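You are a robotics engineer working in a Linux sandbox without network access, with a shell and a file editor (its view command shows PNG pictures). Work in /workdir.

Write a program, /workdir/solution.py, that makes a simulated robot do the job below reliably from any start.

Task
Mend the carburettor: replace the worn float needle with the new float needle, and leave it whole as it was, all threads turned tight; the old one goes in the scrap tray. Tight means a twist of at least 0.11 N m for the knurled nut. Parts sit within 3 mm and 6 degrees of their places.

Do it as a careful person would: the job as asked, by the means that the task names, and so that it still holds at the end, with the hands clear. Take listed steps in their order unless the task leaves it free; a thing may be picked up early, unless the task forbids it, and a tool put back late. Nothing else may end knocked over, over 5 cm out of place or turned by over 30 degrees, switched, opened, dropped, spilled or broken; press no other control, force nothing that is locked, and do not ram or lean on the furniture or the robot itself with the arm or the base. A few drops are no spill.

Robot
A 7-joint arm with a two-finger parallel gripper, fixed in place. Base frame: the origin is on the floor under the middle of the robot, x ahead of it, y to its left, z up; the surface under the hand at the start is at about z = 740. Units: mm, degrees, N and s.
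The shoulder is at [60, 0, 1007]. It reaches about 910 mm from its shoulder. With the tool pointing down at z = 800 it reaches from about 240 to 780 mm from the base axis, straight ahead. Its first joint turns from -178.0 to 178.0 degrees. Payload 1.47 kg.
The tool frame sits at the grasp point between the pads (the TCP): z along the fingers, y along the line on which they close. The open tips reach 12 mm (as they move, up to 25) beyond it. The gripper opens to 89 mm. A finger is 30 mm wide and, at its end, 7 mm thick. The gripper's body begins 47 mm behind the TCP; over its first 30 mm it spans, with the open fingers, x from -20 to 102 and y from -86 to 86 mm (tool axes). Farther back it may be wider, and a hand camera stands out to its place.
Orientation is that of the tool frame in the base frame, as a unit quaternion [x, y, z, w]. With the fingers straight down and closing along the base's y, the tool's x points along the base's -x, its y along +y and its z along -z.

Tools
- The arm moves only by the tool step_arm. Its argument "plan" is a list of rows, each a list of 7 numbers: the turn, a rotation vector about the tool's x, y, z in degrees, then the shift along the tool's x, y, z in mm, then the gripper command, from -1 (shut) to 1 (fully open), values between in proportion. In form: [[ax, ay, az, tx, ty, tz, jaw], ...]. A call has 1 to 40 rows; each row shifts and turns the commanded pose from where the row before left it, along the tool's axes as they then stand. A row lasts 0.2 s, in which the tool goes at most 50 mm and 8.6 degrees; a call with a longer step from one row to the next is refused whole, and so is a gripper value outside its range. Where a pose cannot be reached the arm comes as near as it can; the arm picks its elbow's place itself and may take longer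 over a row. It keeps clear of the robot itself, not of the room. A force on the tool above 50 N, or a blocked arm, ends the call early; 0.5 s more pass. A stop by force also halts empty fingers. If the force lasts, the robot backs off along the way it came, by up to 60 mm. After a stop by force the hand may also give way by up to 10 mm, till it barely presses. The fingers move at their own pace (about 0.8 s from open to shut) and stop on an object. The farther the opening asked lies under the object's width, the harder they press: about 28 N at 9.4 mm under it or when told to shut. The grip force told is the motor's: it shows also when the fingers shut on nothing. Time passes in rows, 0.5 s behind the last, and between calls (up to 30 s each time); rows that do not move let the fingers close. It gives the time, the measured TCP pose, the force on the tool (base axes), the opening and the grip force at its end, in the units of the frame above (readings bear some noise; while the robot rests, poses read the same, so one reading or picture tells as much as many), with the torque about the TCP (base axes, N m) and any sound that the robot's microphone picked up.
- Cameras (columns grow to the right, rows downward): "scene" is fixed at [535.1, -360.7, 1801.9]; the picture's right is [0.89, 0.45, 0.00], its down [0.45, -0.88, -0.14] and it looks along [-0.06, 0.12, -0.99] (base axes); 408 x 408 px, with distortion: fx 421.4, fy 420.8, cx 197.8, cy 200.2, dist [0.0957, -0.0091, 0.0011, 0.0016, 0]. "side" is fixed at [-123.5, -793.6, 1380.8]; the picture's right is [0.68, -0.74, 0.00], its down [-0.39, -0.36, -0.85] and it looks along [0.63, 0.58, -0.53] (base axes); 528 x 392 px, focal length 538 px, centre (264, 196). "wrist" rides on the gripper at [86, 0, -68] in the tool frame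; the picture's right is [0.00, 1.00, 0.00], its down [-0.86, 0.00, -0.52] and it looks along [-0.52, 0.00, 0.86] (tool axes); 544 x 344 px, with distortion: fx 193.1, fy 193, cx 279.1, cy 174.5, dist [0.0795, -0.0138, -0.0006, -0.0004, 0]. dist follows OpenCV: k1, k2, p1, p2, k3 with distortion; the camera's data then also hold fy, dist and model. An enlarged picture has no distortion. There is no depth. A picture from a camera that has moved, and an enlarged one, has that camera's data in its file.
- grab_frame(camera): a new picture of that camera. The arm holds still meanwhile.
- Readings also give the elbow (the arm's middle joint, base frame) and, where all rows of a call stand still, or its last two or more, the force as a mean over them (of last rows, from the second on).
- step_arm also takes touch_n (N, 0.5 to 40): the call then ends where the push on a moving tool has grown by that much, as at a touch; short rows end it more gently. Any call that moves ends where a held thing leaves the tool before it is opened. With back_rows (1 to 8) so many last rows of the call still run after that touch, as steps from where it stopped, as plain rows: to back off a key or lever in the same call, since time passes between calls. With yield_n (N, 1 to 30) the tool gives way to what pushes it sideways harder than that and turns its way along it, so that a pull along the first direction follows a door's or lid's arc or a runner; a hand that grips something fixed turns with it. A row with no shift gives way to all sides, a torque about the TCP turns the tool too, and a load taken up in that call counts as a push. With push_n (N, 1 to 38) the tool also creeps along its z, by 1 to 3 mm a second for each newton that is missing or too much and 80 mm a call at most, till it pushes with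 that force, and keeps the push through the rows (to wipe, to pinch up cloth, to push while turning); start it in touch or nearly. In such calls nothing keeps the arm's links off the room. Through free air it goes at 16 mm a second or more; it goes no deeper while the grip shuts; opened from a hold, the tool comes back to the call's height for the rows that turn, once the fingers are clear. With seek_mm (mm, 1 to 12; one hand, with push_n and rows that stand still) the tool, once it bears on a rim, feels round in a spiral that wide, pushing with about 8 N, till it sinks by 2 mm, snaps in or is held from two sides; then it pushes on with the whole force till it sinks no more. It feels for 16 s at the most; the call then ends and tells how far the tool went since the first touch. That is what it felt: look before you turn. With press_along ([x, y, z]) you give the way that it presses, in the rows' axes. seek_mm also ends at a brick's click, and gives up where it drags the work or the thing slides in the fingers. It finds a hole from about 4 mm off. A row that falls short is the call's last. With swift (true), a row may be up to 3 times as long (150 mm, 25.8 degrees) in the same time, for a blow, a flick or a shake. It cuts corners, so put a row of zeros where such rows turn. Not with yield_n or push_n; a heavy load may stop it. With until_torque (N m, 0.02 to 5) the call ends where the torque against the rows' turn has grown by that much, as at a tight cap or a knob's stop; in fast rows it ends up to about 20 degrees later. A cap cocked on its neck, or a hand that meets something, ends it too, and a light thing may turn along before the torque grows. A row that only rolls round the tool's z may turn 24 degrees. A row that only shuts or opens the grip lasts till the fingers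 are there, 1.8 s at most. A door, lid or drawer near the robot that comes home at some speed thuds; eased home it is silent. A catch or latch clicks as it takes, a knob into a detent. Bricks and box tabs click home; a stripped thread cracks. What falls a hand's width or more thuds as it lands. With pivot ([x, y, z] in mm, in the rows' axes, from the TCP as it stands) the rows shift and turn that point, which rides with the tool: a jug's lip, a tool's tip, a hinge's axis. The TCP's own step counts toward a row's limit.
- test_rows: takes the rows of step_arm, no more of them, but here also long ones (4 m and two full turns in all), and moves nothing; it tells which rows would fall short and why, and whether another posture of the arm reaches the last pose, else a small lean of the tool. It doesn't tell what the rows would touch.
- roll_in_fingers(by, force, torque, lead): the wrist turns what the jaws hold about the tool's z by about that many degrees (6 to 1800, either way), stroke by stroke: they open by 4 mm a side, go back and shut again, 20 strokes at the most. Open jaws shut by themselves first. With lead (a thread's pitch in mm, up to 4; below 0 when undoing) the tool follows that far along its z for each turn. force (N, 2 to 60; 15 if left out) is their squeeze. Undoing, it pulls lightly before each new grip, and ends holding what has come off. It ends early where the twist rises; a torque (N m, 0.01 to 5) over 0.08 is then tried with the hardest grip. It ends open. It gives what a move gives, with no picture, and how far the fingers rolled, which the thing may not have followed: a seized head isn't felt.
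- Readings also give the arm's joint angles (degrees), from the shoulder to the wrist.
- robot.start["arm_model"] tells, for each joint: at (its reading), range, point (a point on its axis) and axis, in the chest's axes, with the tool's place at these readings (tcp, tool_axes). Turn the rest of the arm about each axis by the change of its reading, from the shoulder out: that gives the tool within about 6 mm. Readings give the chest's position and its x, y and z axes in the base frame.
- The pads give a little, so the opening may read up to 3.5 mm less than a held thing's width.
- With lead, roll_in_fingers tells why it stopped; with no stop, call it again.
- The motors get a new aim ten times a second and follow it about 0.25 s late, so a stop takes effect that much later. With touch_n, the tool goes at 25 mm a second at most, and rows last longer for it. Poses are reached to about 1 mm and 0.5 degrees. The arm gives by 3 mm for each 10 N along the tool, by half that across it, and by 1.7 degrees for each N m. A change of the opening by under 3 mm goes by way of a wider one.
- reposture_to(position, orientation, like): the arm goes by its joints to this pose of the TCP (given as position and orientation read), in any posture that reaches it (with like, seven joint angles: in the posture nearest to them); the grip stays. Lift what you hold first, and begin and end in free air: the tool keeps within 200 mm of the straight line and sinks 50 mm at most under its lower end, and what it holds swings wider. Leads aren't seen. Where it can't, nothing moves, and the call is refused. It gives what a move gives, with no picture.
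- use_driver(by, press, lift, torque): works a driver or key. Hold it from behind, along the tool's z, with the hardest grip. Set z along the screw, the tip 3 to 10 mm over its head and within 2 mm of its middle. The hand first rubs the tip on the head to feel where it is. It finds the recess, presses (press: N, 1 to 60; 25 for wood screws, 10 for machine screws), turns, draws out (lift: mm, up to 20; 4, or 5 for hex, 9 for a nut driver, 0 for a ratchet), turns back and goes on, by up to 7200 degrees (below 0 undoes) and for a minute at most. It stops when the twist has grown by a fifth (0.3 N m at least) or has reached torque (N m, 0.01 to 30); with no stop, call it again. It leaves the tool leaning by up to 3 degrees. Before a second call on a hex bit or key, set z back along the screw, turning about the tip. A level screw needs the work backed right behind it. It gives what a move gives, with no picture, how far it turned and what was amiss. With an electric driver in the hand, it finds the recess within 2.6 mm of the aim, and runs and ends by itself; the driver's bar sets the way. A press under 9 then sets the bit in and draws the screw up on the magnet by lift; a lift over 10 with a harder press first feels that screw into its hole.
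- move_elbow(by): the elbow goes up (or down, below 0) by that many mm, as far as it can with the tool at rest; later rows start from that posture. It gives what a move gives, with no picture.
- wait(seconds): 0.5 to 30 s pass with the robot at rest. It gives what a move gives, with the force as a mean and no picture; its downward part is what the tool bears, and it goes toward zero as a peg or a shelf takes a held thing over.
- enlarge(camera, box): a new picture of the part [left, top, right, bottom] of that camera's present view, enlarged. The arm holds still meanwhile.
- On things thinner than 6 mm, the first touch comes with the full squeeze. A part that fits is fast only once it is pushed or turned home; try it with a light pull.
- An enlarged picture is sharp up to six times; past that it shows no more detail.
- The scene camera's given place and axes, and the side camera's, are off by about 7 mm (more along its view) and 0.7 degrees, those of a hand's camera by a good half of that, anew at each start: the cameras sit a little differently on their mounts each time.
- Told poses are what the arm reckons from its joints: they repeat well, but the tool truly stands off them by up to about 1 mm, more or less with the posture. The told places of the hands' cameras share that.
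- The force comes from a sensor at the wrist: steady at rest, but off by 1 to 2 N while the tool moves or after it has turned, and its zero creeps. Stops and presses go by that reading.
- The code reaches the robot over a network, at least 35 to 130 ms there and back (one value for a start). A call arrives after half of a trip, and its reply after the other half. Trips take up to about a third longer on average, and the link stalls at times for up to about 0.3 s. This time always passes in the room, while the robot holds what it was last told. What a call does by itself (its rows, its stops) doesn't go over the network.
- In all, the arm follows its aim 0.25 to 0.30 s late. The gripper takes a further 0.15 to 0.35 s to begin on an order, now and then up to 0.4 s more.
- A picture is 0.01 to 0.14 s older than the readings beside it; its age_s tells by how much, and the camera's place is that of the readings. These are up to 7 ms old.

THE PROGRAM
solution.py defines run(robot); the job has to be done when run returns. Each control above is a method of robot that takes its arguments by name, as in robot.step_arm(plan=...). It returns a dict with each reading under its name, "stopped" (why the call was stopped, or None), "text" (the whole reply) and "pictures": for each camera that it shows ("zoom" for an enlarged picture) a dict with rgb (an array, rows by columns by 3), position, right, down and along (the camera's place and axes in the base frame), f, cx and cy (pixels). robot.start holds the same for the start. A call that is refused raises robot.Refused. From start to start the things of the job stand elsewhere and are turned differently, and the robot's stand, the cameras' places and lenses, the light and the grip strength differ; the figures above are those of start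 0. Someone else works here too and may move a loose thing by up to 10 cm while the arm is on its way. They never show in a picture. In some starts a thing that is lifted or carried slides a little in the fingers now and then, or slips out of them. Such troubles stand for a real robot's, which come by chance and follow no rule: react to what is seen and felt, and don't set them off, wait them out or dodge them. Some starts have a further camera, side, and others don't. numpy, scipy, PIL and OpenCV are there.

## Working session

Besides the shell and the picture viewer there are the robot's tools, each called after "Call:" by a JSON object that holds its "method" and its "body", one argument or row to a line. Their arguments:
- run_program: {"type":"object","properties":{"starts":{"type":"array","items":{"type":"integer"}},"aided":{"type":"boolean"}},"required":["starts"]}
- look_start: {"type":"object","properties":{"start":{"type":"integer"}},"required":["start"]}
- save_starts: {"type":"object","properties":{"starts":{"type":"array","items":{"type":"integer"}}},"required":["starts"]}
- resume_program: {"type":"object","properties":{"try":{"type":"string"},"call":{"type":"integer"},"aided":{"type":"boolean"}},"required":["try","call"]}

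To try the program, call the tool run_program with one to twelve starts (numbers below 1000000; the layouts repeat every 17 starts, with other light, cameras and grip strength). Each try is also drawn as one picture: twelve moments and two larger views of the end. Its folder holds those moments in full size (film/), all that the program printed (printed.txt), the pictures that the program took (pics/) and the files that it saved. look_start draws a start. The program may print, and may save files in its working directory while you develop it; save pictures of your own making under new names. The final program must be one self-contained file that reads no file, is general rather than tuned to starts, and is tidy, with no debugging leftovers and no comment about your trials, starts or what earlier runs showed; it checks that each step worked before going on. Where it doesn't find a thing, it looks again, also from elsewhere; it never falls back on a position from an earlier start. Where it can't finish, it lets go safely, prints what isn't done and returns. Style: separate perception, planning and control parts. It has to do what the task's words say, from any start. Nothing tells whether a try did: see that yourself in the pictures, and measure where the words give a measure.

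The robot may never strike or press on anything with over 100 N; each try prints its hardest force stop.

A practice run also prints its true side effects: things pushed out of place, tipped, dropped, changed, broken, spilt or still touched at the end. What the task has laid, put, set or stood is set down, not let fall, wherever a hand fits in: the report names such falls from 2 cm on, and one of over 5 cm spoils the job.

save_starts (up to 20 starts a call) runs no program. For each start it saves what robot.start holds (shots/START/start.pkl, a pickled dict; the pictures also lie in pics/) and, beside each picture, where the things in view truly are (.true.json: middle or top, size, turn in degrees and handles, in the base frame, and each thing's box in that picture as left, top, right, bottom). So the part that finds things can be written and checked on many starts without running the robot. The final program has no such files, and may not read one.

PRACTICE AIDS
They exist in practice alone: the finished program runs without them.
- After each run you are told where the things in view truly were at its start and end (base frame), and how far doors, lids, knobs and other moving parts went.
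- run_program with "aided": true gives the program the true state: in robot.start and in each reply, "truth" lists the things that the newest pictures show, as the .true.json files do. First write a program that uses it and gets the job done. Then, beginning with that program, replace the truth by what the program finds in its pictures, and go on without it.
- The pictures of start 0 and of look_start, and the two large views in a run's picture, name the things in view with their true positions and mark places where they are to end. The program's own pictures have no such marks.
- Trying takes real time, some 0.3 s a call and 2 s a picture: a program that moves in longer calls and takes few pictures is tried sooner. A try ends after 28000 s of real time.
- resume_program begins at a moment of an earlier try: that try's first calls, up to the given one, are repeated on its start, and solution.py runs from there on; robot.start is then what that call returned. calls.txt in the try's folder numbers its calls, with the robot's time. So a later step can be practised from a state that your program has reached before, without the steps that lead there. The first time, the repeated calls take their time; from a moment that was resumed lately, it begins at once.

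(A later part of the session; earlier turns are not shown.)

```bash
cd /workdir && ls && wc -l src/* && cat tools/dev.sh && ls runs | tail -20
```

```text
__pycache__
pics
runs
shots
solution.py
src
start0
tools
v
   24 src/00_head.py
  117 src/10_geometry.py
   17 src/20_parts.py
   68 src/22_shapes.py
   95 src/24_things.py
  114 src/30_perception.py
  102 src/31_plan.py
  168 src/32_outline.py
  187 src/40_planning.py
   77 src/42_routes.py
  148 src/44_moves.py
  114 src/50_control.py
  187 src/52_scout.py
  233 src/54_handler.py
  148 src/60_job.py
 1799 total
#!/bin/bash
# solution.py = src + hooks (+ optional extra file)
cd /workdir; cat src/*.py tools/hook.py tools/hook2.py $1 > solution.py; python3 -m py_compile solution.py
019_start4
019_start5
020_start5
021_start5
022_start0
022_start1
022_start2
022_start3
022_start4
022_start6
023_start10
023_start11
023_start12
023_start13
023_start14
023_start15
023_start16
023_start7
023_start8
023_start9
```

```bash
cd /workdir && cat src/60_job.py src/54_handler.py
```

```text
# ======================================================================================================
# The job
# ======================================================================================================

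class Job:
    """The steps in their order; each goes on till a look shows that it is done."""
    TRIES = 12

    def __init__(self, robot):
        self.arm = Arm(robot)
        self.eyes = Eyes(robot, self.arm)
        self.room = Room(Kinematics(robot.start))
        self.pilot = Pilot(self.arm, self.room)
        self.scout = Scout(self.arm, self.eyes, self.room, self.pilot)
        self.handler = Handler(self.arm, self.eyes, self.room, self.pilot)

    def persist(self, attempt):
        """Repeats an attempt till it finds nothing left to do; clears up after each mishap."""
        upset = False
        for _ in range(self.TRIES):
            try:
                if upset:
                    self.handler.recover()
                    upset = False
                if attempt():
                    return
            except Mishap as mishap:
                print(f"Trying again: {mishap}.")
                upset = True
        raise Trouble("too many tries went wrong")

    def move(self, thing, goals=(), fitting=False):
        pose = self.room.poses[thing]
        self.handler.carry_out(thing, next_move(self.room, thing, pose, self.arm.yaw, goals, fitting))

    def is_ready(self, thing):
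        """Whether a part stands clear of the carburettor, so that it can be taken up and fitted in one move."""
        room, pose = self.room, self.room.poses[thing]
        return not is_over(CARB, room.poses[CARB], place_of(pose)) and bool(
            choose_move(room, thing, fitting_grips(room, thing, pose, 0), free_places(room, thing, UPRIGHT)))

    def lies_by_carburettor(self, pose):
        """Whether the new needle lies where the fitted chamber leaves no room for the hand."""
        middle = carry(pose, NEW_NEEDLE.middle)
        return not is_upright(pose) and middle[2] < self.room.floor + 20 and self.room.gap_to(CARB, middle) < 20

    def stand_new_needle(self):
        """A lying needle is stood up by way of the chamber's top, the one place where the hand can lie level."""
        def attempt():
            pose = self.scout.locate(NEW_NEEDLE)
            return self.is_ready(NEW_NEEDLE) or self.lies_by_carburettor(pose) or self.move(NEW_NEEDLE)

        self.persist(attempt)

    def take_off(self, thing):
        def attempt():
            pose = self.scout.locate(thing)
            if not is_over(CARB, self.room.poses[CARB], place_of(pose)):
                return True
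            if thing is NUT and self.room.at_home(NUT, pose):
                Wrench(self.arm, self.room, self.handler).undo()
                return self.handler.set_aside()
            return self.move(thing)

        self.persist(attempt)

    def scrap_worn_needle(self):
        def attempt():
            tray = self.scout.locate_tray()
            pose = self.scout.locate(WORN_NEEDLE)
            places = [tray @ shift(x, 0, TRAY.ledge[0]) @ attitude for rest in WORN_NEEDLE.rests[:2]
                      for x in (0, -15, 15) for attitude in all_round(rest, 30)]
            places = [place for place in places if is_upright(place) == is_upright(pose)]
            return is_over(TRAY, tray, carry(pose, WORN_NEEDLE.middle), 8) or self.move(WORN_NEEDLE, places)

        self.persist(attempt)

    def fit(self, thing):
        def attempt():
            self.scout.locate(thing)
            return self.room.is_fitted(thing) or self.move(thing, [self.room.home(thing)], True)

        self.persist(attempt)

    def fit_new_needle(self):
        def attempt():
            room, pose = self.room, self.scout.locate(NEW_NEEDLE)
            if is_upright(pose):
                return room.is_fitted(NEW_NEEDLE) or self.move(NEW_NEEDLE, [room.home(NEW_NEEDLE)], True)
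            if room.gap_to(CARB, place_of(pose)) < 45:
                return self.move(NEW_NEEDLE, free_places(room, NEW_NEEDLE, NEW_NEEDLE.rests[1]))
            self.fit(CHAMBER)
            self.stand_new_needle()
            return self.take_off(CHAMBER)

        self.persist(attempt)

    def screw_on_nut(self):
        def attempt():
            pose = self.scout.locate(NUT)
            wrench = Wrench(self.arm, self.room, self.handler)
            if self.room.at_home(NUT, pose):
                self.handler.reach_for(NUT, upright(place_of(pose), wrench.low), wrench.grip)
            else:
                move = next_move(self.room, NUT, pose, self.arm.yaw, [wrench.nut(wrench.high, wrench.THREAD)], True)
                if not self.room.at_home(NUT, move.goal):
                    return self.handler.carry_out(NUT, move)
                self.handler.take(NUT, move.source, move.grip)
                wrench.start_thread()
            wrench.do_up()
            return True

        self.persist(attempt)
        self.persist(lambda: self.scout.locate(NUT) is not None)
        if not self.room.is_fitted(NUT):
            raise Trouble("the nut has jammed short of its seat")

    def steps(self):
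        return [("find the work", self.scout.survey),
                ("stand the new needle ready", self.stand_new_needle),
                ("undo the nut", lambda: self.take_off(NUT)),
                ("lift the chamber off", lambda: self.take_off(CHAMBER)),
                ("take the float out", lambda: self.take_off(FLOAT)),
                ("put the worn needle in the scrap tray", self.scrap_worn_needle),
                ("put the new needle in", self.fit_new_needle),
                ("put the float back", lambda: self.fit(FLOAT)),
                ("put the chamber back", lambda: self.fit(CHAMBER)),
                ("screw the nut tight", self.screw_on_nut)]

    def stand_clear(self):
        if self.handler.thing or self.arm.grip_force > 8:
            self.handler.recover()
        self.arm.go(at_height(self.arm.aim, max(self.arm.aim[2, 3], BENCH + 260)))


def run(robot):
    job = Job(robot)
    steps = job.steps()
    try:
        while steps:
            steps[0][1]()
            steps.pop(0)
    except (Trouble, robot.Refused) as trouble:
        print(f"Stopped: {trouble}. Not done: {'; '.join(name for name, _ in steps)}.")
    try:
        job.stand_clear()
    except (Trouble, robot.Refused) as trouble:
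        print(f"The hand is not clear of the work: {trouble}.")
class Handler:
    """Takes parts up and puts them down."""
    PECKS = ((0, 0), (1.3, 0), (-1.3, 0), (0, 1.3), (0, -1.3), (2.6, 0), (-2.6, 0))

    def __init__(self, arm, eyes, room, pilot):
        self.arm, self.eyes, self.room, self.pilot = arm, eyes, room, pilot
        self.thing, self.grip = None, None

    def landing(self, thing, pose):
        """The height at which the open finger tips land round a part."""
        if self.room.at_home(thing, pose):
            return self.room.poses[CARB][2, 3] + thing.posts
        return self.room.ground(thing, pose)[0]

    def headroom(self, thing, pose):
        """How far over this pose a part is carried."""
        return thing.draw if self.room.at_home(thing, pose) else APPROACH

    def holds(self, grip):
        return abs(self.arm.opening - grip.width + 1) < 3.5 and self.arm.grip_force > 8

    def squeeze(self, thing, grip):
        self.arm.set_opening(max(grip.width - 12, 0))
        if not self.holds(grip):
            raise Mishap(f"the fingers have not closed on the {thing.name}")

    def land(self, thing, hand, on_tips=True):
        """Creeps to a pose beside a part; by touch where the finger tips have to land."""
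        if not on_tips:
            self.arm.feel(hand, stride=3.0)
        elif not self.arm.feel(shift(z=3) @ hand, stride=3.0):
            self.arm.feel(shift(z=-3) @ hand, 2.0, 0.8)
        if distance(self.arm.pose, hand) > 3.5:
            raise Mishap(f"the fingers met something on their way to the {thing.name}")

    def reach_for(self, thing, pose, grip):
        """Brings the open fingers round the part."""
        hand = pose @ grip.frame
        self.pilot.set_opening(grip.gap)
        self.pilot.travel([hand @ shift(z=-APPROACH)])
        self.land(thing, hand, underside(hand, grip.gap) < self.landing(thing, pose) + 1.5)

    def lift(self, thing, grip, height):
        self.thing, self.grip = thing, grip
        self.room.remove(thing)
        self.arm.go(shift(z=height) @ self.arm.aim, stride=10.0)

    def take(self, thing, pose, grip):
        self.reach_for(thing, pose, grip)
        self.squeeze(thing, grip)
        self.lift(thing, grip, self.headroom(thing, pose))

    def held_pose(self):
        return self.arm.pose @ inverse(self.grip.frame)

    def check_hold(self, goal):
        """Looks at the held part.  A big one that has slid is used as it now lies; the needle is taken afresh."""
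        thing, grip = self.thing, self.grip
        if not self.holds(grip):
            raise Mishap(f"the {thing.name} has slipped")
        if thing in (NEW_NEEDLE, WORN_NEEDLE) and not self.room.at_home(thing, goal):
            return
        view = self.eyes.close_up(carry(self.held_pose(), thing.middle), thing.radius + 12)
        if thing is NEW_NEEDLE:
            if grip.rank == 0 and tip_astray(view, self.held_pose()) > 1.6:
                raise Mishap("the new needle has slid in the fingers")
            return
        fit = pose_in_hand(view, thing, grip.frame)
        planned, seen = (inverse(frame) @ shift(*thing.middle) for frame in (grip.frame, fit.pose))
        if angle_between(planned, seen) < 3:
            seen[:3, :3] = planned[:3, :3]
        slid = (np.abs(place_of(seen) - place_of(planned)) > (1.8, 1.8, 2.5)).any() or angle_between(planned, seen) > 1
        if fit.support > 0.3 and slid:
            self.grip = grip._replace(frame=shift(*thing.middle) @ inverse(seen))

    def hover(self, goal):
        """Carries the held part to over its goal."""
        over = shift(z=self.headroom(self.thing, goal)) @ goal
        self.pilot.travel([over @ self.grip.frame], carry(inverse(self.grip.frame), self.thing.corners))
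        self.check_hold(goal)
        if distance(self.arm.aim, over @ self.grip.frame) > 1:
            self.arm.go(over @ self.grip.frame, stride=10.0)

    def lower(self, goal):
        """Lowers the held part till it touches; tells how far short of the goal that was."""
        arm, hand = self.arm, goal @ self.grip.frame
        if not arm.feel(shift(z=4) @ hand, stride=3.0) and not arm.feel(shift(z=-10) @ hand, stride=1.0):
            raise Mishap(f"there is nothing under the {self.thing.name}")
        return arm.pose[2, 3] - hand[2, 3]

    def seat(self, goal):
        """Lowers the held part into its place on the carburettor, trying a little to each side if it catches."""
        for peck in self.PECKS:
            aside = shift(*self.arm.pose[:3, :2] @ peck) @ goal
            self.arm.go(at_height(aside @ self.grip.frame, self.arm.aim[2, 3]), stride=3.0)
            if self.lower(aside) < 2.3:
                return
            self.arm.go(shift(z=4) @ self.arm.aim, stride=3.0)
        raise Mishap(f"the {self.thing.name} does not go into its place")

    def put(self, goal):
        """Carries the held part to its goal, sets it down by touch and lets go."""
        arm, thing = self.arm, self.thing
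        self.hover(goal)
        if self.room.at_home(thing, goal):
            self.seat(goal)
            rise = self.landing(thing, goal) + 1.2 - underside(arm.aim, self.grip.gap)
            if rise > 0:
                arm.go(shift(z=rise) @ arm.aim)
        elif self.lower(goal) > 12:
            raise Mishap(f"something is in the way of the {thing.name}")
        self.room.put(thing, goal)
        self.release(self.grip.gap)

    def release(self, gap):
        self.thing = None
        self.arm.set_opening(gap)
        self.arm.go(self.arm.aim @ shift(z=-APPROACH), stride=10.0)

    def shove(self, thing, move):
        """Feels for the ground behind a part, and pushes the part along with the finger tips."""
        arm = self.arm
        self.pilot.set_opening(NEARLY_SHUT)
        self.pilot.travel([shift(z=APPROACH) @ move.start])
        self.land(thing, move.start)
        arm.go(shift(z=1.3) @ arm.aim)
        arm.feel(shift(*move.way) @ arm.aim, 4.0, 2.0)
        arm.go(shift(*-move.way / 15) @ arm.aim, shift(z=APPROACH) @ arm.aim, stride=10.0)
        self.room.put(thing, move.goal, 8)

    def carry_out(self, thing, move):
        if isinstance(move, Shove):
            return self.shove(thing, move)
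        self.take(thing, move.source, move.grip)
        self.put(move.goal)

    def set_aside(self):
        """Sets the held part down on the open bench, resting much as it hangs."""
        room, thing, grip, pose = self.room, self.thing, self.grip, self.held_pose()
        for rest in nearest_rests(thing, pose):
            for place in sorted(free_places(room, thing, rest), key=lambda place: angle_between(place, pose) // 45):
                hand = place @ grip.frame
                hand = shift(z=np.clip(room.floor - underside(hand, grip.width), 0, 8)) @ hand
                if is_level(room, hand, grip) and room.allows(hand, grip.gap, caution=2.5):
                    return self.put(place)
        raise Trouble(f"there is no room to set the {thing.name} down")

    def recover(self):
        """After a mishap: ends with empty, open fingers clear of the work."""
        arm, thing = self.arm, self.thing
        if thing and self.holds(self.grip):
            arm.go(at_height(arm.aim, arm.aim[2, 3] + 45), stride=10.0)
            return self.set_aside()
        if thing:
            self.room.put(thing, upright((*arm.pose[:2, 3], self.room.floor), yaw_of(self.held_pose())), 8)
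        self.release(max(arm.opening + 10, 20) if arm.grip_force > 8 else arm.opening)


class Wrench:
    """Turns the nut on its stud, stroke by stroke."""
    PITCH = 1.0
    THREAD = 6.0        # how far over its seat the nut meets the stud's thread
    SNUG, TIGHT = 0.09, 0.125       # N m

    def __init__(self, arm, room, handler):
        self.arm, self.room, self.handler = arm, room, handler
        self.grip = NUT.grips[0]
        self.seat = place_of(room.home(NUT) @ self.grip.frame)
        self.low, self.high = turning_range(room, room.home(NUT) @ self.grip.frame, self.grip.gap, [NUT])
        self.lead = self.PITCH * (self.high - self.low) / 360

    def hand(self, yaw, rise):
        return hand_pose(self.seat + (0, 0, rise), yaw)

    def nut(self, yaw, rise):
        return self.hand(yaw, rise) @ inverse(self.grip.frame)

    def roll(self, start, end, rise, swing=18.5, **stops):
        poses = [self.hand(yaw, rise) for yaw in np.linspace(start, end, 3)]
        return self.arm.follow(poses, swing=swing, **stops)

    def regrip(self, yaw, rise):
        """Lets go, turns to the yaw and grips again."""
        middle = (self.low + self.high) / 2
        self.arm.set_opening(self.grip.gap)
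        if self.roll(middle + wrap(self.arm.yaw - middle), yaw, rise):
            raise Mishap("the hand met something as it turned back")
        self.handler.squeeze(NUT, self.grip)

    def holds_fast(self):
        """Pulls lightly on the nut."""
        return self.arm.feel(shift(z=4) @ self.arm.aim, 4.0, 1.0)

    def undo(self):
        """Unscrews the nut and ends holding it over the stud."""
        self.handler.reach_for(NUT, self.nut(self.low, 0), self.grip)
        self.handler.squeeze(NUT, self.grip)
        for rise in np.arange(0, 2 * self.THREAD, self.lead):
            if self.roll(self.low, self.high, rise):
                raise Mishap("the hand met something as it undid the nut")
            if not self.holds_fast():
                return self.handler.lift(NUT, self.grip, NUT.draw - rise)
            self.regrip(self.low, rise + self.lead)
        raise Trouble("the nut does not come off")

    def start_thread(self):
        """Sets the held nut on the stud and turns it till the thread holds it."""
        handler, goal = self.handler, self.nut(self.high, self.THREAD)
        handler.hover(goal)
        handler.seat(goal)
        on_stud = self.arm.aim @ inverse(handler.grip.frame)
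        self.arm.go(*(shift(z=-0.8) @ on_stud @ turn("z", yaw) @ handler.grip.frame
                      for yaw in np.linspace(0, self.low - self.high, 13)), swing=18.5)
        if not self.holds_fast():
            raise Mishap("the nut has not taken the thread")
        handler.thing = None
        self.room.put(NUT, self.room.home(NUT))

    def do_up(self):
        """Screws the nut down till it stops and then as hard as the fingers can; tells the twist by a slow turn."""
        rise = self.arm.pose[2, 3] - self.seat[2]
        for _ in range(int(2 * self.THREAD / self.lead)):
            self.regrip(self.high, rise)
            rise = max(rise - self.lead, 0.0)
            if self.roll(self.high, self.low, rise + self.lead / 2, until_torque=self.SNUG):
                self.regrip(self.high, rise)
                self.roll(self.high, self.high - 30, rise, 3.0)
                self.regrip(self.high, rise)
                if self.roll(self.high, self.high - 30, rise, 3.0, until_torque=self.TIGHT):
                    return self.handler.release(self.grip.gap)
        raise Trouble("the nut does not come tight")
```

Call:
{"method": "run_program", "body": {
  "starts": [13,9,16,2,1,3],
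  "aided": true
}}

```text
start 13: the program ran to its end; ended at 856 s after 466 calls; force stops 0; side effects: none; picture: runs/024_start13/film.png
truly, at the start (base frame, mm): new float needle middle [487.0, 275.0, 743.0], turned 146.0 degrees; float chamber middle [453.0, 332.0, 829.0], turned -45.0 degrees; knurled nut middle [453.0, 332.0, 854.0], turned -45.0 degrees; carb scrap top [573.0, 170.0, 744.0], turned -45.0 degrees; needle block middle [368.0, 488.0, 750.0], turned -45.0 degrees; scrap tray middle [573.0, 170.0, 752.0], turned -45.0 degrees
truly, at the end (base frame, mm): float chamber middle [452.0, 333.0, 829.0], turned -45.0 degrees; knurled nut middle [453.0, 332.0, 854.0], turned 72.0 degrees; worn float needle middle [574.0, 169.0, 754.0], turned -75.0 degrees; carb scrap top [573.0, 170.0, 744.0], turned -45.0 degrees; needle block middle [368.0, 488.0, 750.0], turned -45.0 degrees; scrap tray middle [573.0, 170.0, 752.0], turned -45.0 degrees; carburettor leaflet middle [803.0, 185.0, 873.0], turned -46.0 degrees
Trying again: the fingers have not closed on the chamber.
[466 t856] END cpu 47 j3max 55 j7max 158

start 9: the program ran to its end; ended at 495 s after 262 calls; force stops 1, the hardest at 50 N; side effects: none; picture: runs/024_start9/film.png
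truly, at the start (base frame, mm): float chamber middle [405.0, -235.0, 829.0], turned -90.0 degrees; knurled nut middle [405.0, -235.0, 854.0], turned -90.0 degrees; carb scrap top [375.0, -435.0, 744.0], turned -90.0 degrees; needle block middle [455.0, -65.0, 750.0], turned -90.0 degrees
truly, at the end (base frame, mm): twin float middle [406.0, -236.0, 824.0], turned -91.0 degrees; float chamber middle [510.0, -226.0, 757.0], turned -64.0 degrees; knurled nut middle [285.0, -235.0, 747.0], turned 92.0 degrees; worn float needle middle [405.0, -251.0, 822.0], turned -90.0 degrees; carb scrap top [375.0, -435.0, 744.0], turned -90.0 degrees; needle block middle [455.0, -65.0, 750.0], turned -90.0 degrees; scrap tray middle [375.0, -435.0, 752.0], turned -90.0 degrees; carburettor leaflet middle [549.0, -580.0, 873.0], turned -90.0 degrees
[127 t246] step_arm STOPPED: stopped in row 4: the force on the tool passed its limit at 50 N (the readings are from after the stop); the commanded pose is now the measured one
Trying again: the arm stopped: stopped in row 4: the force on the tool passed its limit at 50 N (the readings are from after the stop); the commanded pose is now the measured one.
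Stopped: the chamber is nowhere to be seen. Not done: lift the chamber off; take the float out; put the worn needle in the scrap tray; put the new needle in; put the float back; put the chamber back; screw the nut tight.
[262 t495] END cpu 47 j3max 119 j7max 146

start 16: the program ran to its end; ended at 872 s after 513 calls; force stops 0; side effects: carb nut on the floor; picture: runs/024_start16/film.png
truly, at the start (base frame, mm): new float needle middle [415.0, 378.0, 750.0], turned -26.0 degrees; float chamber middle [559.0, 297.0, 829.0], turned -45.0 degrees; knurled nut middle [559.0, 297.0, 854.0], turned -45.0 degrees; carb scrap top [642.0, 371.0, 744.0], turned 53.0 degrees
truly, at the end (base frame, mm): float chamber middle [559.0, 297.0, 829.0], turned -45.0 degrees; knurled nut middle [-1277.0, -1828.0, 11.0], turned -135.0 degrees; worn float needle middle [640.0, 370.0, 754.0], turned -6.0 degrees; carb scrap top [642.0, 371.0, 744.0], turned 53.0 degrees; scrap tray middle [642.0, 371.0, 752.0], turned 53.0 degrees; needle block middle [474.0, 453.0, 750.0], turned -45.0 degrees; carburettor leaflet middle [877.0, 142.0, 873.0], turned -50.0 degrees
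[106 t204] step_arm STOPPED: stopped in row 12: the held thing left the tool; the commanded pose is now the measured one
Trying again: the arm stopped: stopped in row 12: the held thing left the tool; the commanded pose is now the measured one.
Trying again: the nut has not taken the thread.
Trying again: the nut has slipped.
[279 t528] step_arm STOPPED: stopped in row 3: the held thing left the tool; the commanded pose is now the measured one
Trying again: the arm stopped: stopped in row 3: the held thing left the tool; the commanded pose is now the measured one.
Trying again: the fingers have not closed on the nut.
Trying again: the nut does not go into its place.
Trying again: the fingers have not closed on the nut.
Trying again: the nut does not go into its place.
Trying again: the fingers have not closed on the nut.
Trying again: the nut does not go into its place.
[430 t754] step_arm STOPPED: stopped in row 11: the held thing left the tool; the commanded pose is now the measured one
Trying again: the arm stopped: stopped in row 11: the held thing left the tool; the commanded pose is now the measured one.
Stopped: the nut is nowhere to be seen. Not done: screw the nut tight.
[513 t872] END cpu 67 j3max 40 j7max 146

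start 2: the program ran to its end; ended at 744 s after 383 calls; force stops 0; side effects: none; picture: runs/024_start2/film.png
truly, at the start (base frame, mm): new float needle middle [459.0, 144.0, 743.0], turned 106.0 degrees; float chamber middle [455.0, -85.0, 829.0], turned -90.0 degrees; knurled nut middle [455.0, -85.0, 854.0], turned -90.0 degrees; carb scrap top [425.0, -285.0, 744.0], turned -90.0 degrees; scrap tray middle [425.0, -285.0, 752.0], turned -90.0 degrees; carburettor leaflet middle [597.0, -386.0, 873.0], turned -91.0 degrees
truly, at the end (base frame, mm): float chamber middle [456.0, -84.0, 829.0], turned -90.0 degrees; knurled nut middle [455.0, -85.0, 854.0], turned -139.0 degrees; worn float needle middle [427.0, -284.0, 754.0], turned -120.0 degrees; carb scrap top [425.0, -285.0, 744.0], turned -90.0 degrees; needle block middle [505.0, 85.0, 750.0], turned -90.0 degrees; scrap tray middle [425.0, -285.0, 752.0], turned -90.0 degrees; carburettor leaflet middle [597.0, -386.0, 873.0], turned -91.0 degrees
[239 t467] step_arm STOPPED: stopped in row 3: the held thing left the tool; the commanded pose is now the measured one
Trying again: the arm stopped: stopped in row 3: the held thing left the tool; the commanded pose is now the measured one.
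[383 t744] END cpu 41 j3max 45 j7max 163

start 1: the program ran to its end; ended at 744 s after 382 calls; force stops 0; side effects: none; picture: runs/024_start1/film.png
truly, at the start (base frame, mm): new float needle middle [412.0, 259.0, 743.0], turned -162.0 degrees; float chamber middle [453.0, 332.0, 829.0], turned -45.0 degrees; knurled nut middle [453.0, 332.0, 854.0], turned -45.0 degrees; carb scrap top [573.0, 170.0, 744.0], turned -45.0 degrees; scrap tray middle [573.0, 170.0, 752.0], turned -45.0 degrees
truly, at the end (base frame, mm): float chamber middle [453.0, 333.0, 829.0], turned -45.0 degrees; knurled nut middle [453.0, 332.0, 854.0], turned 103.0 degrees; worn float needle middle [575.0, 171.0, 754.0], turned -76.0 degrees; carb scrap top [573.0, 170.0, 744.0], turned -45.0 degrees; needle block middle [368.0, 488.0, 750.0], turned -45.0 degrees; scrap tray middle [573.0, 170.0, 752.0], turned -45.0 degrees; carburettor leaflet middle [794.0, 172.0, 873.0], turned -45.0 degrees
[382 t744] END cpu 40 j3max 44 j7max 158

start 3: the program ran to its end; ended at 714 s after 382 calls; force stops 0; side effects: none; picture: runs/024_start3/film.png
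truly, at the start (base frame, mm): new float needle middle [472.0, 432.0, 750.0], turned -162.0 degrees; float chamber middle [523.0, 191.0, 829.0], turned -45.0 degrees; knurled nut middle [523.0, 191.0, 854.0], turned -45.0 degrees; carb scrap top [578.0, 289.0, 744.0], turned 62.0 degrees; needle block middle [438.0, 346.0, 750.0], turned -45.0 degrees; scrap tray middle [578.0, 289.0, 752.0], turned 62.0 degrees
truly, at the end (base frame, mm): float chamber middle [523.0, 191.0, 829.0], turned -45.0 degrees; knurled nut middle [523.0, 191.0, 854.0], turned 99.0 degrees; worn float needle middle [579.0, 290.0, 754.0], turned -111.0 degrees; carb scrap top [578.0, 289.0, 744.0], turned 62.0 degrees; scrap tray middle [578.0, 289.0, 752.0], turned 62.0 degrees; needle block middle [438.0, 346.0, 750.0], turned -45.0 degrees; carburettor leaflet middle [804.0, -32.0, 873.0], turned -62.0 degrees
[101 t193] step_arm STOPPED: stopped in row 1: the held thing left the tool; the commanded pose is now the measured one
Trying again: the arm stopped: stopped in row 1: the held thing left the tool; the commanded pose is now the measured one.
[301 t554] step_arm STOPPED: stopped in row 8: the held thing left the tool; the commanded pose is now the measured one
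Trying again: the arm stopped: stopped in row 8: the held thing left the tool; the commanded pose is now the measured one.
[382 t714] END cpu 42 j3max 56 j7max 145
```

```bash
cd /workdir && ls runs/024_start9 | head -50 && cat runs/024_start9/said.txt | cut -c1-250 | head -80
```

```text
calls.txt
d000_note_furniture.pkl
d001_sharpen_carburettor.pkl
d002_calibrate.pkl
d003_calibrate.pkl
d004_calibrate.pkl
d005_note_furniture.pkl
d006_sharpen_carburettor.pkl
d007_note_loose_furniture.pkl
d008_sharpen_scraptray.pkl
d009_sharpen_needleblock.pkl
d010_spot_newneedle.pkl
d011_spot_newneedle.pkl
d012_spot_newneedle.pkl
d013_spot_newneedle.pkl
d014_measure_carburettor.pkl
d015_measure_carburettor.pkl
d016_measure_carburettor.pkl
d017_inspect_newneedle.pkl
d018_inspect_newneedle.pkl
d019_inspect_nut.pkl
d020_inspect_nut.pkl
d021_check_hold_nut.pkl
d022_inspect_nut.pkl
d023_inspect_nut.pkl
d024_inspect_chamber.pkl
d025_inspect_chamber.pkl
d026_inspect_chamber.pkl
d027_inspect_chamber.pkl
d028_note_loose_furniture.pkl
d029_sharpen_scraptray.pkl
d030_sharpen_needleblock.pkl
d031_spot_chamber.pkl
d032_spot_chamber.pkl
d033_spot_chamber.pkl
d034_spot_chamber.pkl
d035_inspect_chamber.pkl
d036_inspect_chamber.pkl
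d037_inspect_chamber.pkl
d038_inspect_chamber.pkl
d039_inspect_chamber.pkl
d040_inspect_chamber.pkl
d041_inspect_chamber.pkl
d042_inspect_chamber.pkl
d043_inspect_chamber.pkl
d044_inspect_chamber.pkl
d045_note_loose_furniture.pkl
d046_sharpen_scraptray.pkl
d047_sharpen_needleblock.pkl
d048_spot_chamber.pkl
[11 t21] calibrate 0.72 [ 86.4  -2.  -64.8]
[16 t21] note_loose_furniture scrap tray [196.5 -29.2   0. ] y180 needle block [-170.2   50.2    0. ] y-180
[20 t21] spot new needle 0.81 [-250.7   38.1    0. ] y90 up1.00
[24 t42] feel_floor 740.51
[30 t55] measure_carburettor 0.61 err [0.1 0.1 0.2] z739.7
[36 t66] recognise new needle 0.56 [-253.7   37.3    0.6] y89 up1.00 err [-0.2  0.7  0.3] d017
[40 t75] confirm nut 0.63 [  0.1   0.4 107.6] y-0 up1.00 err [ 0.5 -0.   0.3] d019
[107 t209] undo done range 180
[109 t212] pose_in_hand nut 0.75 shift [ 0.3  0.  -0.5] rot -0.0 err [0.6 0.5 0.1] d021
[111 t217] lower nut [   0.  -120.     0.8] y150 up1.00 yaw 150 tilt 0 short -0.6
[117 t226] recognise nut 0.66 [   0.2 -120.1    0.7] y94 up1.00 err [0.1 0.1 0.4] d022
[121 t234] confirm chamber 0.60 [-0.2  0.2 71.9] y0 up1.00 err [0.2 0.2 0.1] d024
[126 t244] take chamber yaw 0 tilt 0 op 58.1
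[127 t246] step_arm STOPPED: stopped in row 4: the force on the tool passed its limit at 50 N (the readings are from after the stop); the commanded pose is now the measured one
[127 t246] RAISE in try_travel Mishap('the arm stopped: stopped in row 4: the force on the tool passed its limit at 50 N (the readings are from after the stop); the commanded pose is now the measured one')
[129 t248] recover done
[133 t255] recognise chamber 0.58 [ -9.  105.1   1.4] y-153 up1.00 err [ 0.3 -0.1  1.6] d026
[133 t255] has_plain_top NO
[137 t260] note_loose_furniture scrap tray [196.1 -28.3   0.8] y-180 needle block [-170.3   50.4    0.8] y-180
[141 t260] spot chamber 0.80 [ -8.9 107.    0.8] y-150 up1.00 | 0.48 [-285.1  225.5   35.8] y-90 up0.00 | 0.41 [-187.7  229.7   29.8] y0 up0.00
[145 t270] recognise chamber 0.65 [ -8.9 104.8   1.8] y-153 up1.00 err [-0.  -0.2  2. ] d035
[145 t270] has_plain_top NO
[145 t270] try_travel NO WAY
[145 t270] try_travel NO WAY
[149 t278] confirm chamber 0.45 [ 1.2  0.4 69.4] y0 up1.00 err [-103.8  -10.    69.6] d037
[149 t278] has_plain_top NO
[153 t284] askew chamber 0.58 [ 3.1 -8.3 71.9] y-91 up0.99 err [-114.9  -10.8   71.9] d039
[153 t284] has_plain_top NO
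[157 t293] recognise chamber 0.26 [ 136.9 -141.6   33.8] y0 up0.00 err [-264.2 -145.7   16.5] d041
[161 t303] recognise chamber 0.25 [-233.6  196.3   49.8] y1 up0.00 err [ 74.3 224.2  32.5] d043
[165 t309] note_loose_furniture scrap tray [196.  -28.2   0.8] y-180 needle block [-170.7   50.5    0.8] y-180
[169 t309] spot chamber 0.75 [ -8.7 105.6   0.8] y-150 up1.00 | 0.37 [142.8  69.3  35.8] y-180 up0.00 | 0.26 [ 260.7 -178.7   35.8] y30 up0.00
[173 t320] recognise chamber 0.65 [ -8.6 104.8   1.6] y-153 up1.00 err [-0.1 -0.5  1.8] d052
[173 t320] has_plain_top NO
[178 t335] recognise chamber 0.21 [60.1 -2.2  0.8] y-164 up1.00 err [-107.2  -69.1    1. ] d054
[183 t341] note_loose_furniture scrap tray [199.5 -28.3   0.8] y-180 needle block [-170.5   51.1    0.8] y-180
[187 t341] spot chamber 0.62 [ -9.7 107.3   0.8] y-150 up1.00 | 0.33 [164.9  64.2  35.8] y-90 up0.00 | 0.32 [18.3 -3.3 29.8] y30 up0.00
[191 t353] recognise chamber 0.65 [ -8.8 104.7   1.6] y-153 up1.00 err [-0.1 -0.3  1.8] d063
[191 t353] has_plain_top NO
[195 t364] recognise chamber 0.29 [121.3  91.9  29.8] y134 up0.00 err [  -1.1 -143.    12.5] d065
[199 t371] recognise chamber 0.35 [11.7 74.8  0.8] y113 up1.00 err [-30.1 -20.7   1. ] d067
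[199 t371] has_plain_top NO
[203 t379] note_loose_furniture scrap tray [198.5 -28.2   0.8] y180 needle block [-170.    51.     0.8] y-180
[207 t379] spot chamber 0.70 [-10.9 106.4   0.8] y-150 up1.00 | 0.59 [ 81.1 163.4  29.8] y90 up0.00 | 0.46 [89.4 66.  29.8] y90 up0.00
[213 t392] recognise chamber 0.65 [ -8.7 104.6   1.5] y-153 up1.00 err [-0.2 -0.4  1.7] d076
[213 t392] has_plain_top NO
[218 t405] recognise chamber 0.36 [118.9  97.8  35.8] y-180 up0.00 err [  -7.3 -110.5   18.5] d078
[222 t418] recognise chamber 0.30 [146.4  99.   35.8] y180 up0.00 err [  -6.  -138.    18.5] d080
[228 t423] spot chamber 0.80 [ -8.1 103.5   0.8] y-150 up1.00 | 0.36 [108.4  87.5  35.8] y0 up0.00 | 0.21 [108.3 188.9  35.8] y0 up0.00
[232 t433] recognise chamber 0.65 [ -8.8 104.7   1.5] y-153 up1.00 err [-0.1 -0.3  1.7] d087
[232 t433] has_plain_top NO
[238 t448] recognise chamber 0.19 [ 40.  104.8   0.8] y-102 up1.00 err [ -0.2 -49.1   1. ] d089
[243 t454] note_loose_furniture scrap tray [196.9 -30.    0.8] y-180 needle block [-170.7   50.7    0.8] y-180
[247 t454] spot chamber 0.49 [159.5  63.6  29.8] y0 up0.00 | 0.48 [346.9  15.   35.8] y120 up0.00 | 0.34 [21.  -4.  35.8] y-60 up0.00
[251 t463] recognise chamber 0.29 [ 81.9 101.3  29.8] y-47 up0.00 err [-15.6 -78.1  12.5] d098
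[256 t481] recognise chamber 0.00   d100
[261 t493] recognise chamber 0.35 [10.7 75.5  0.8] y110 up1.00 err [-29.4 -19.8   1. ] d102
[261 t493] has_plain_top NO
[262 t495] END cpu 47 j3max 119 j7max 146
```

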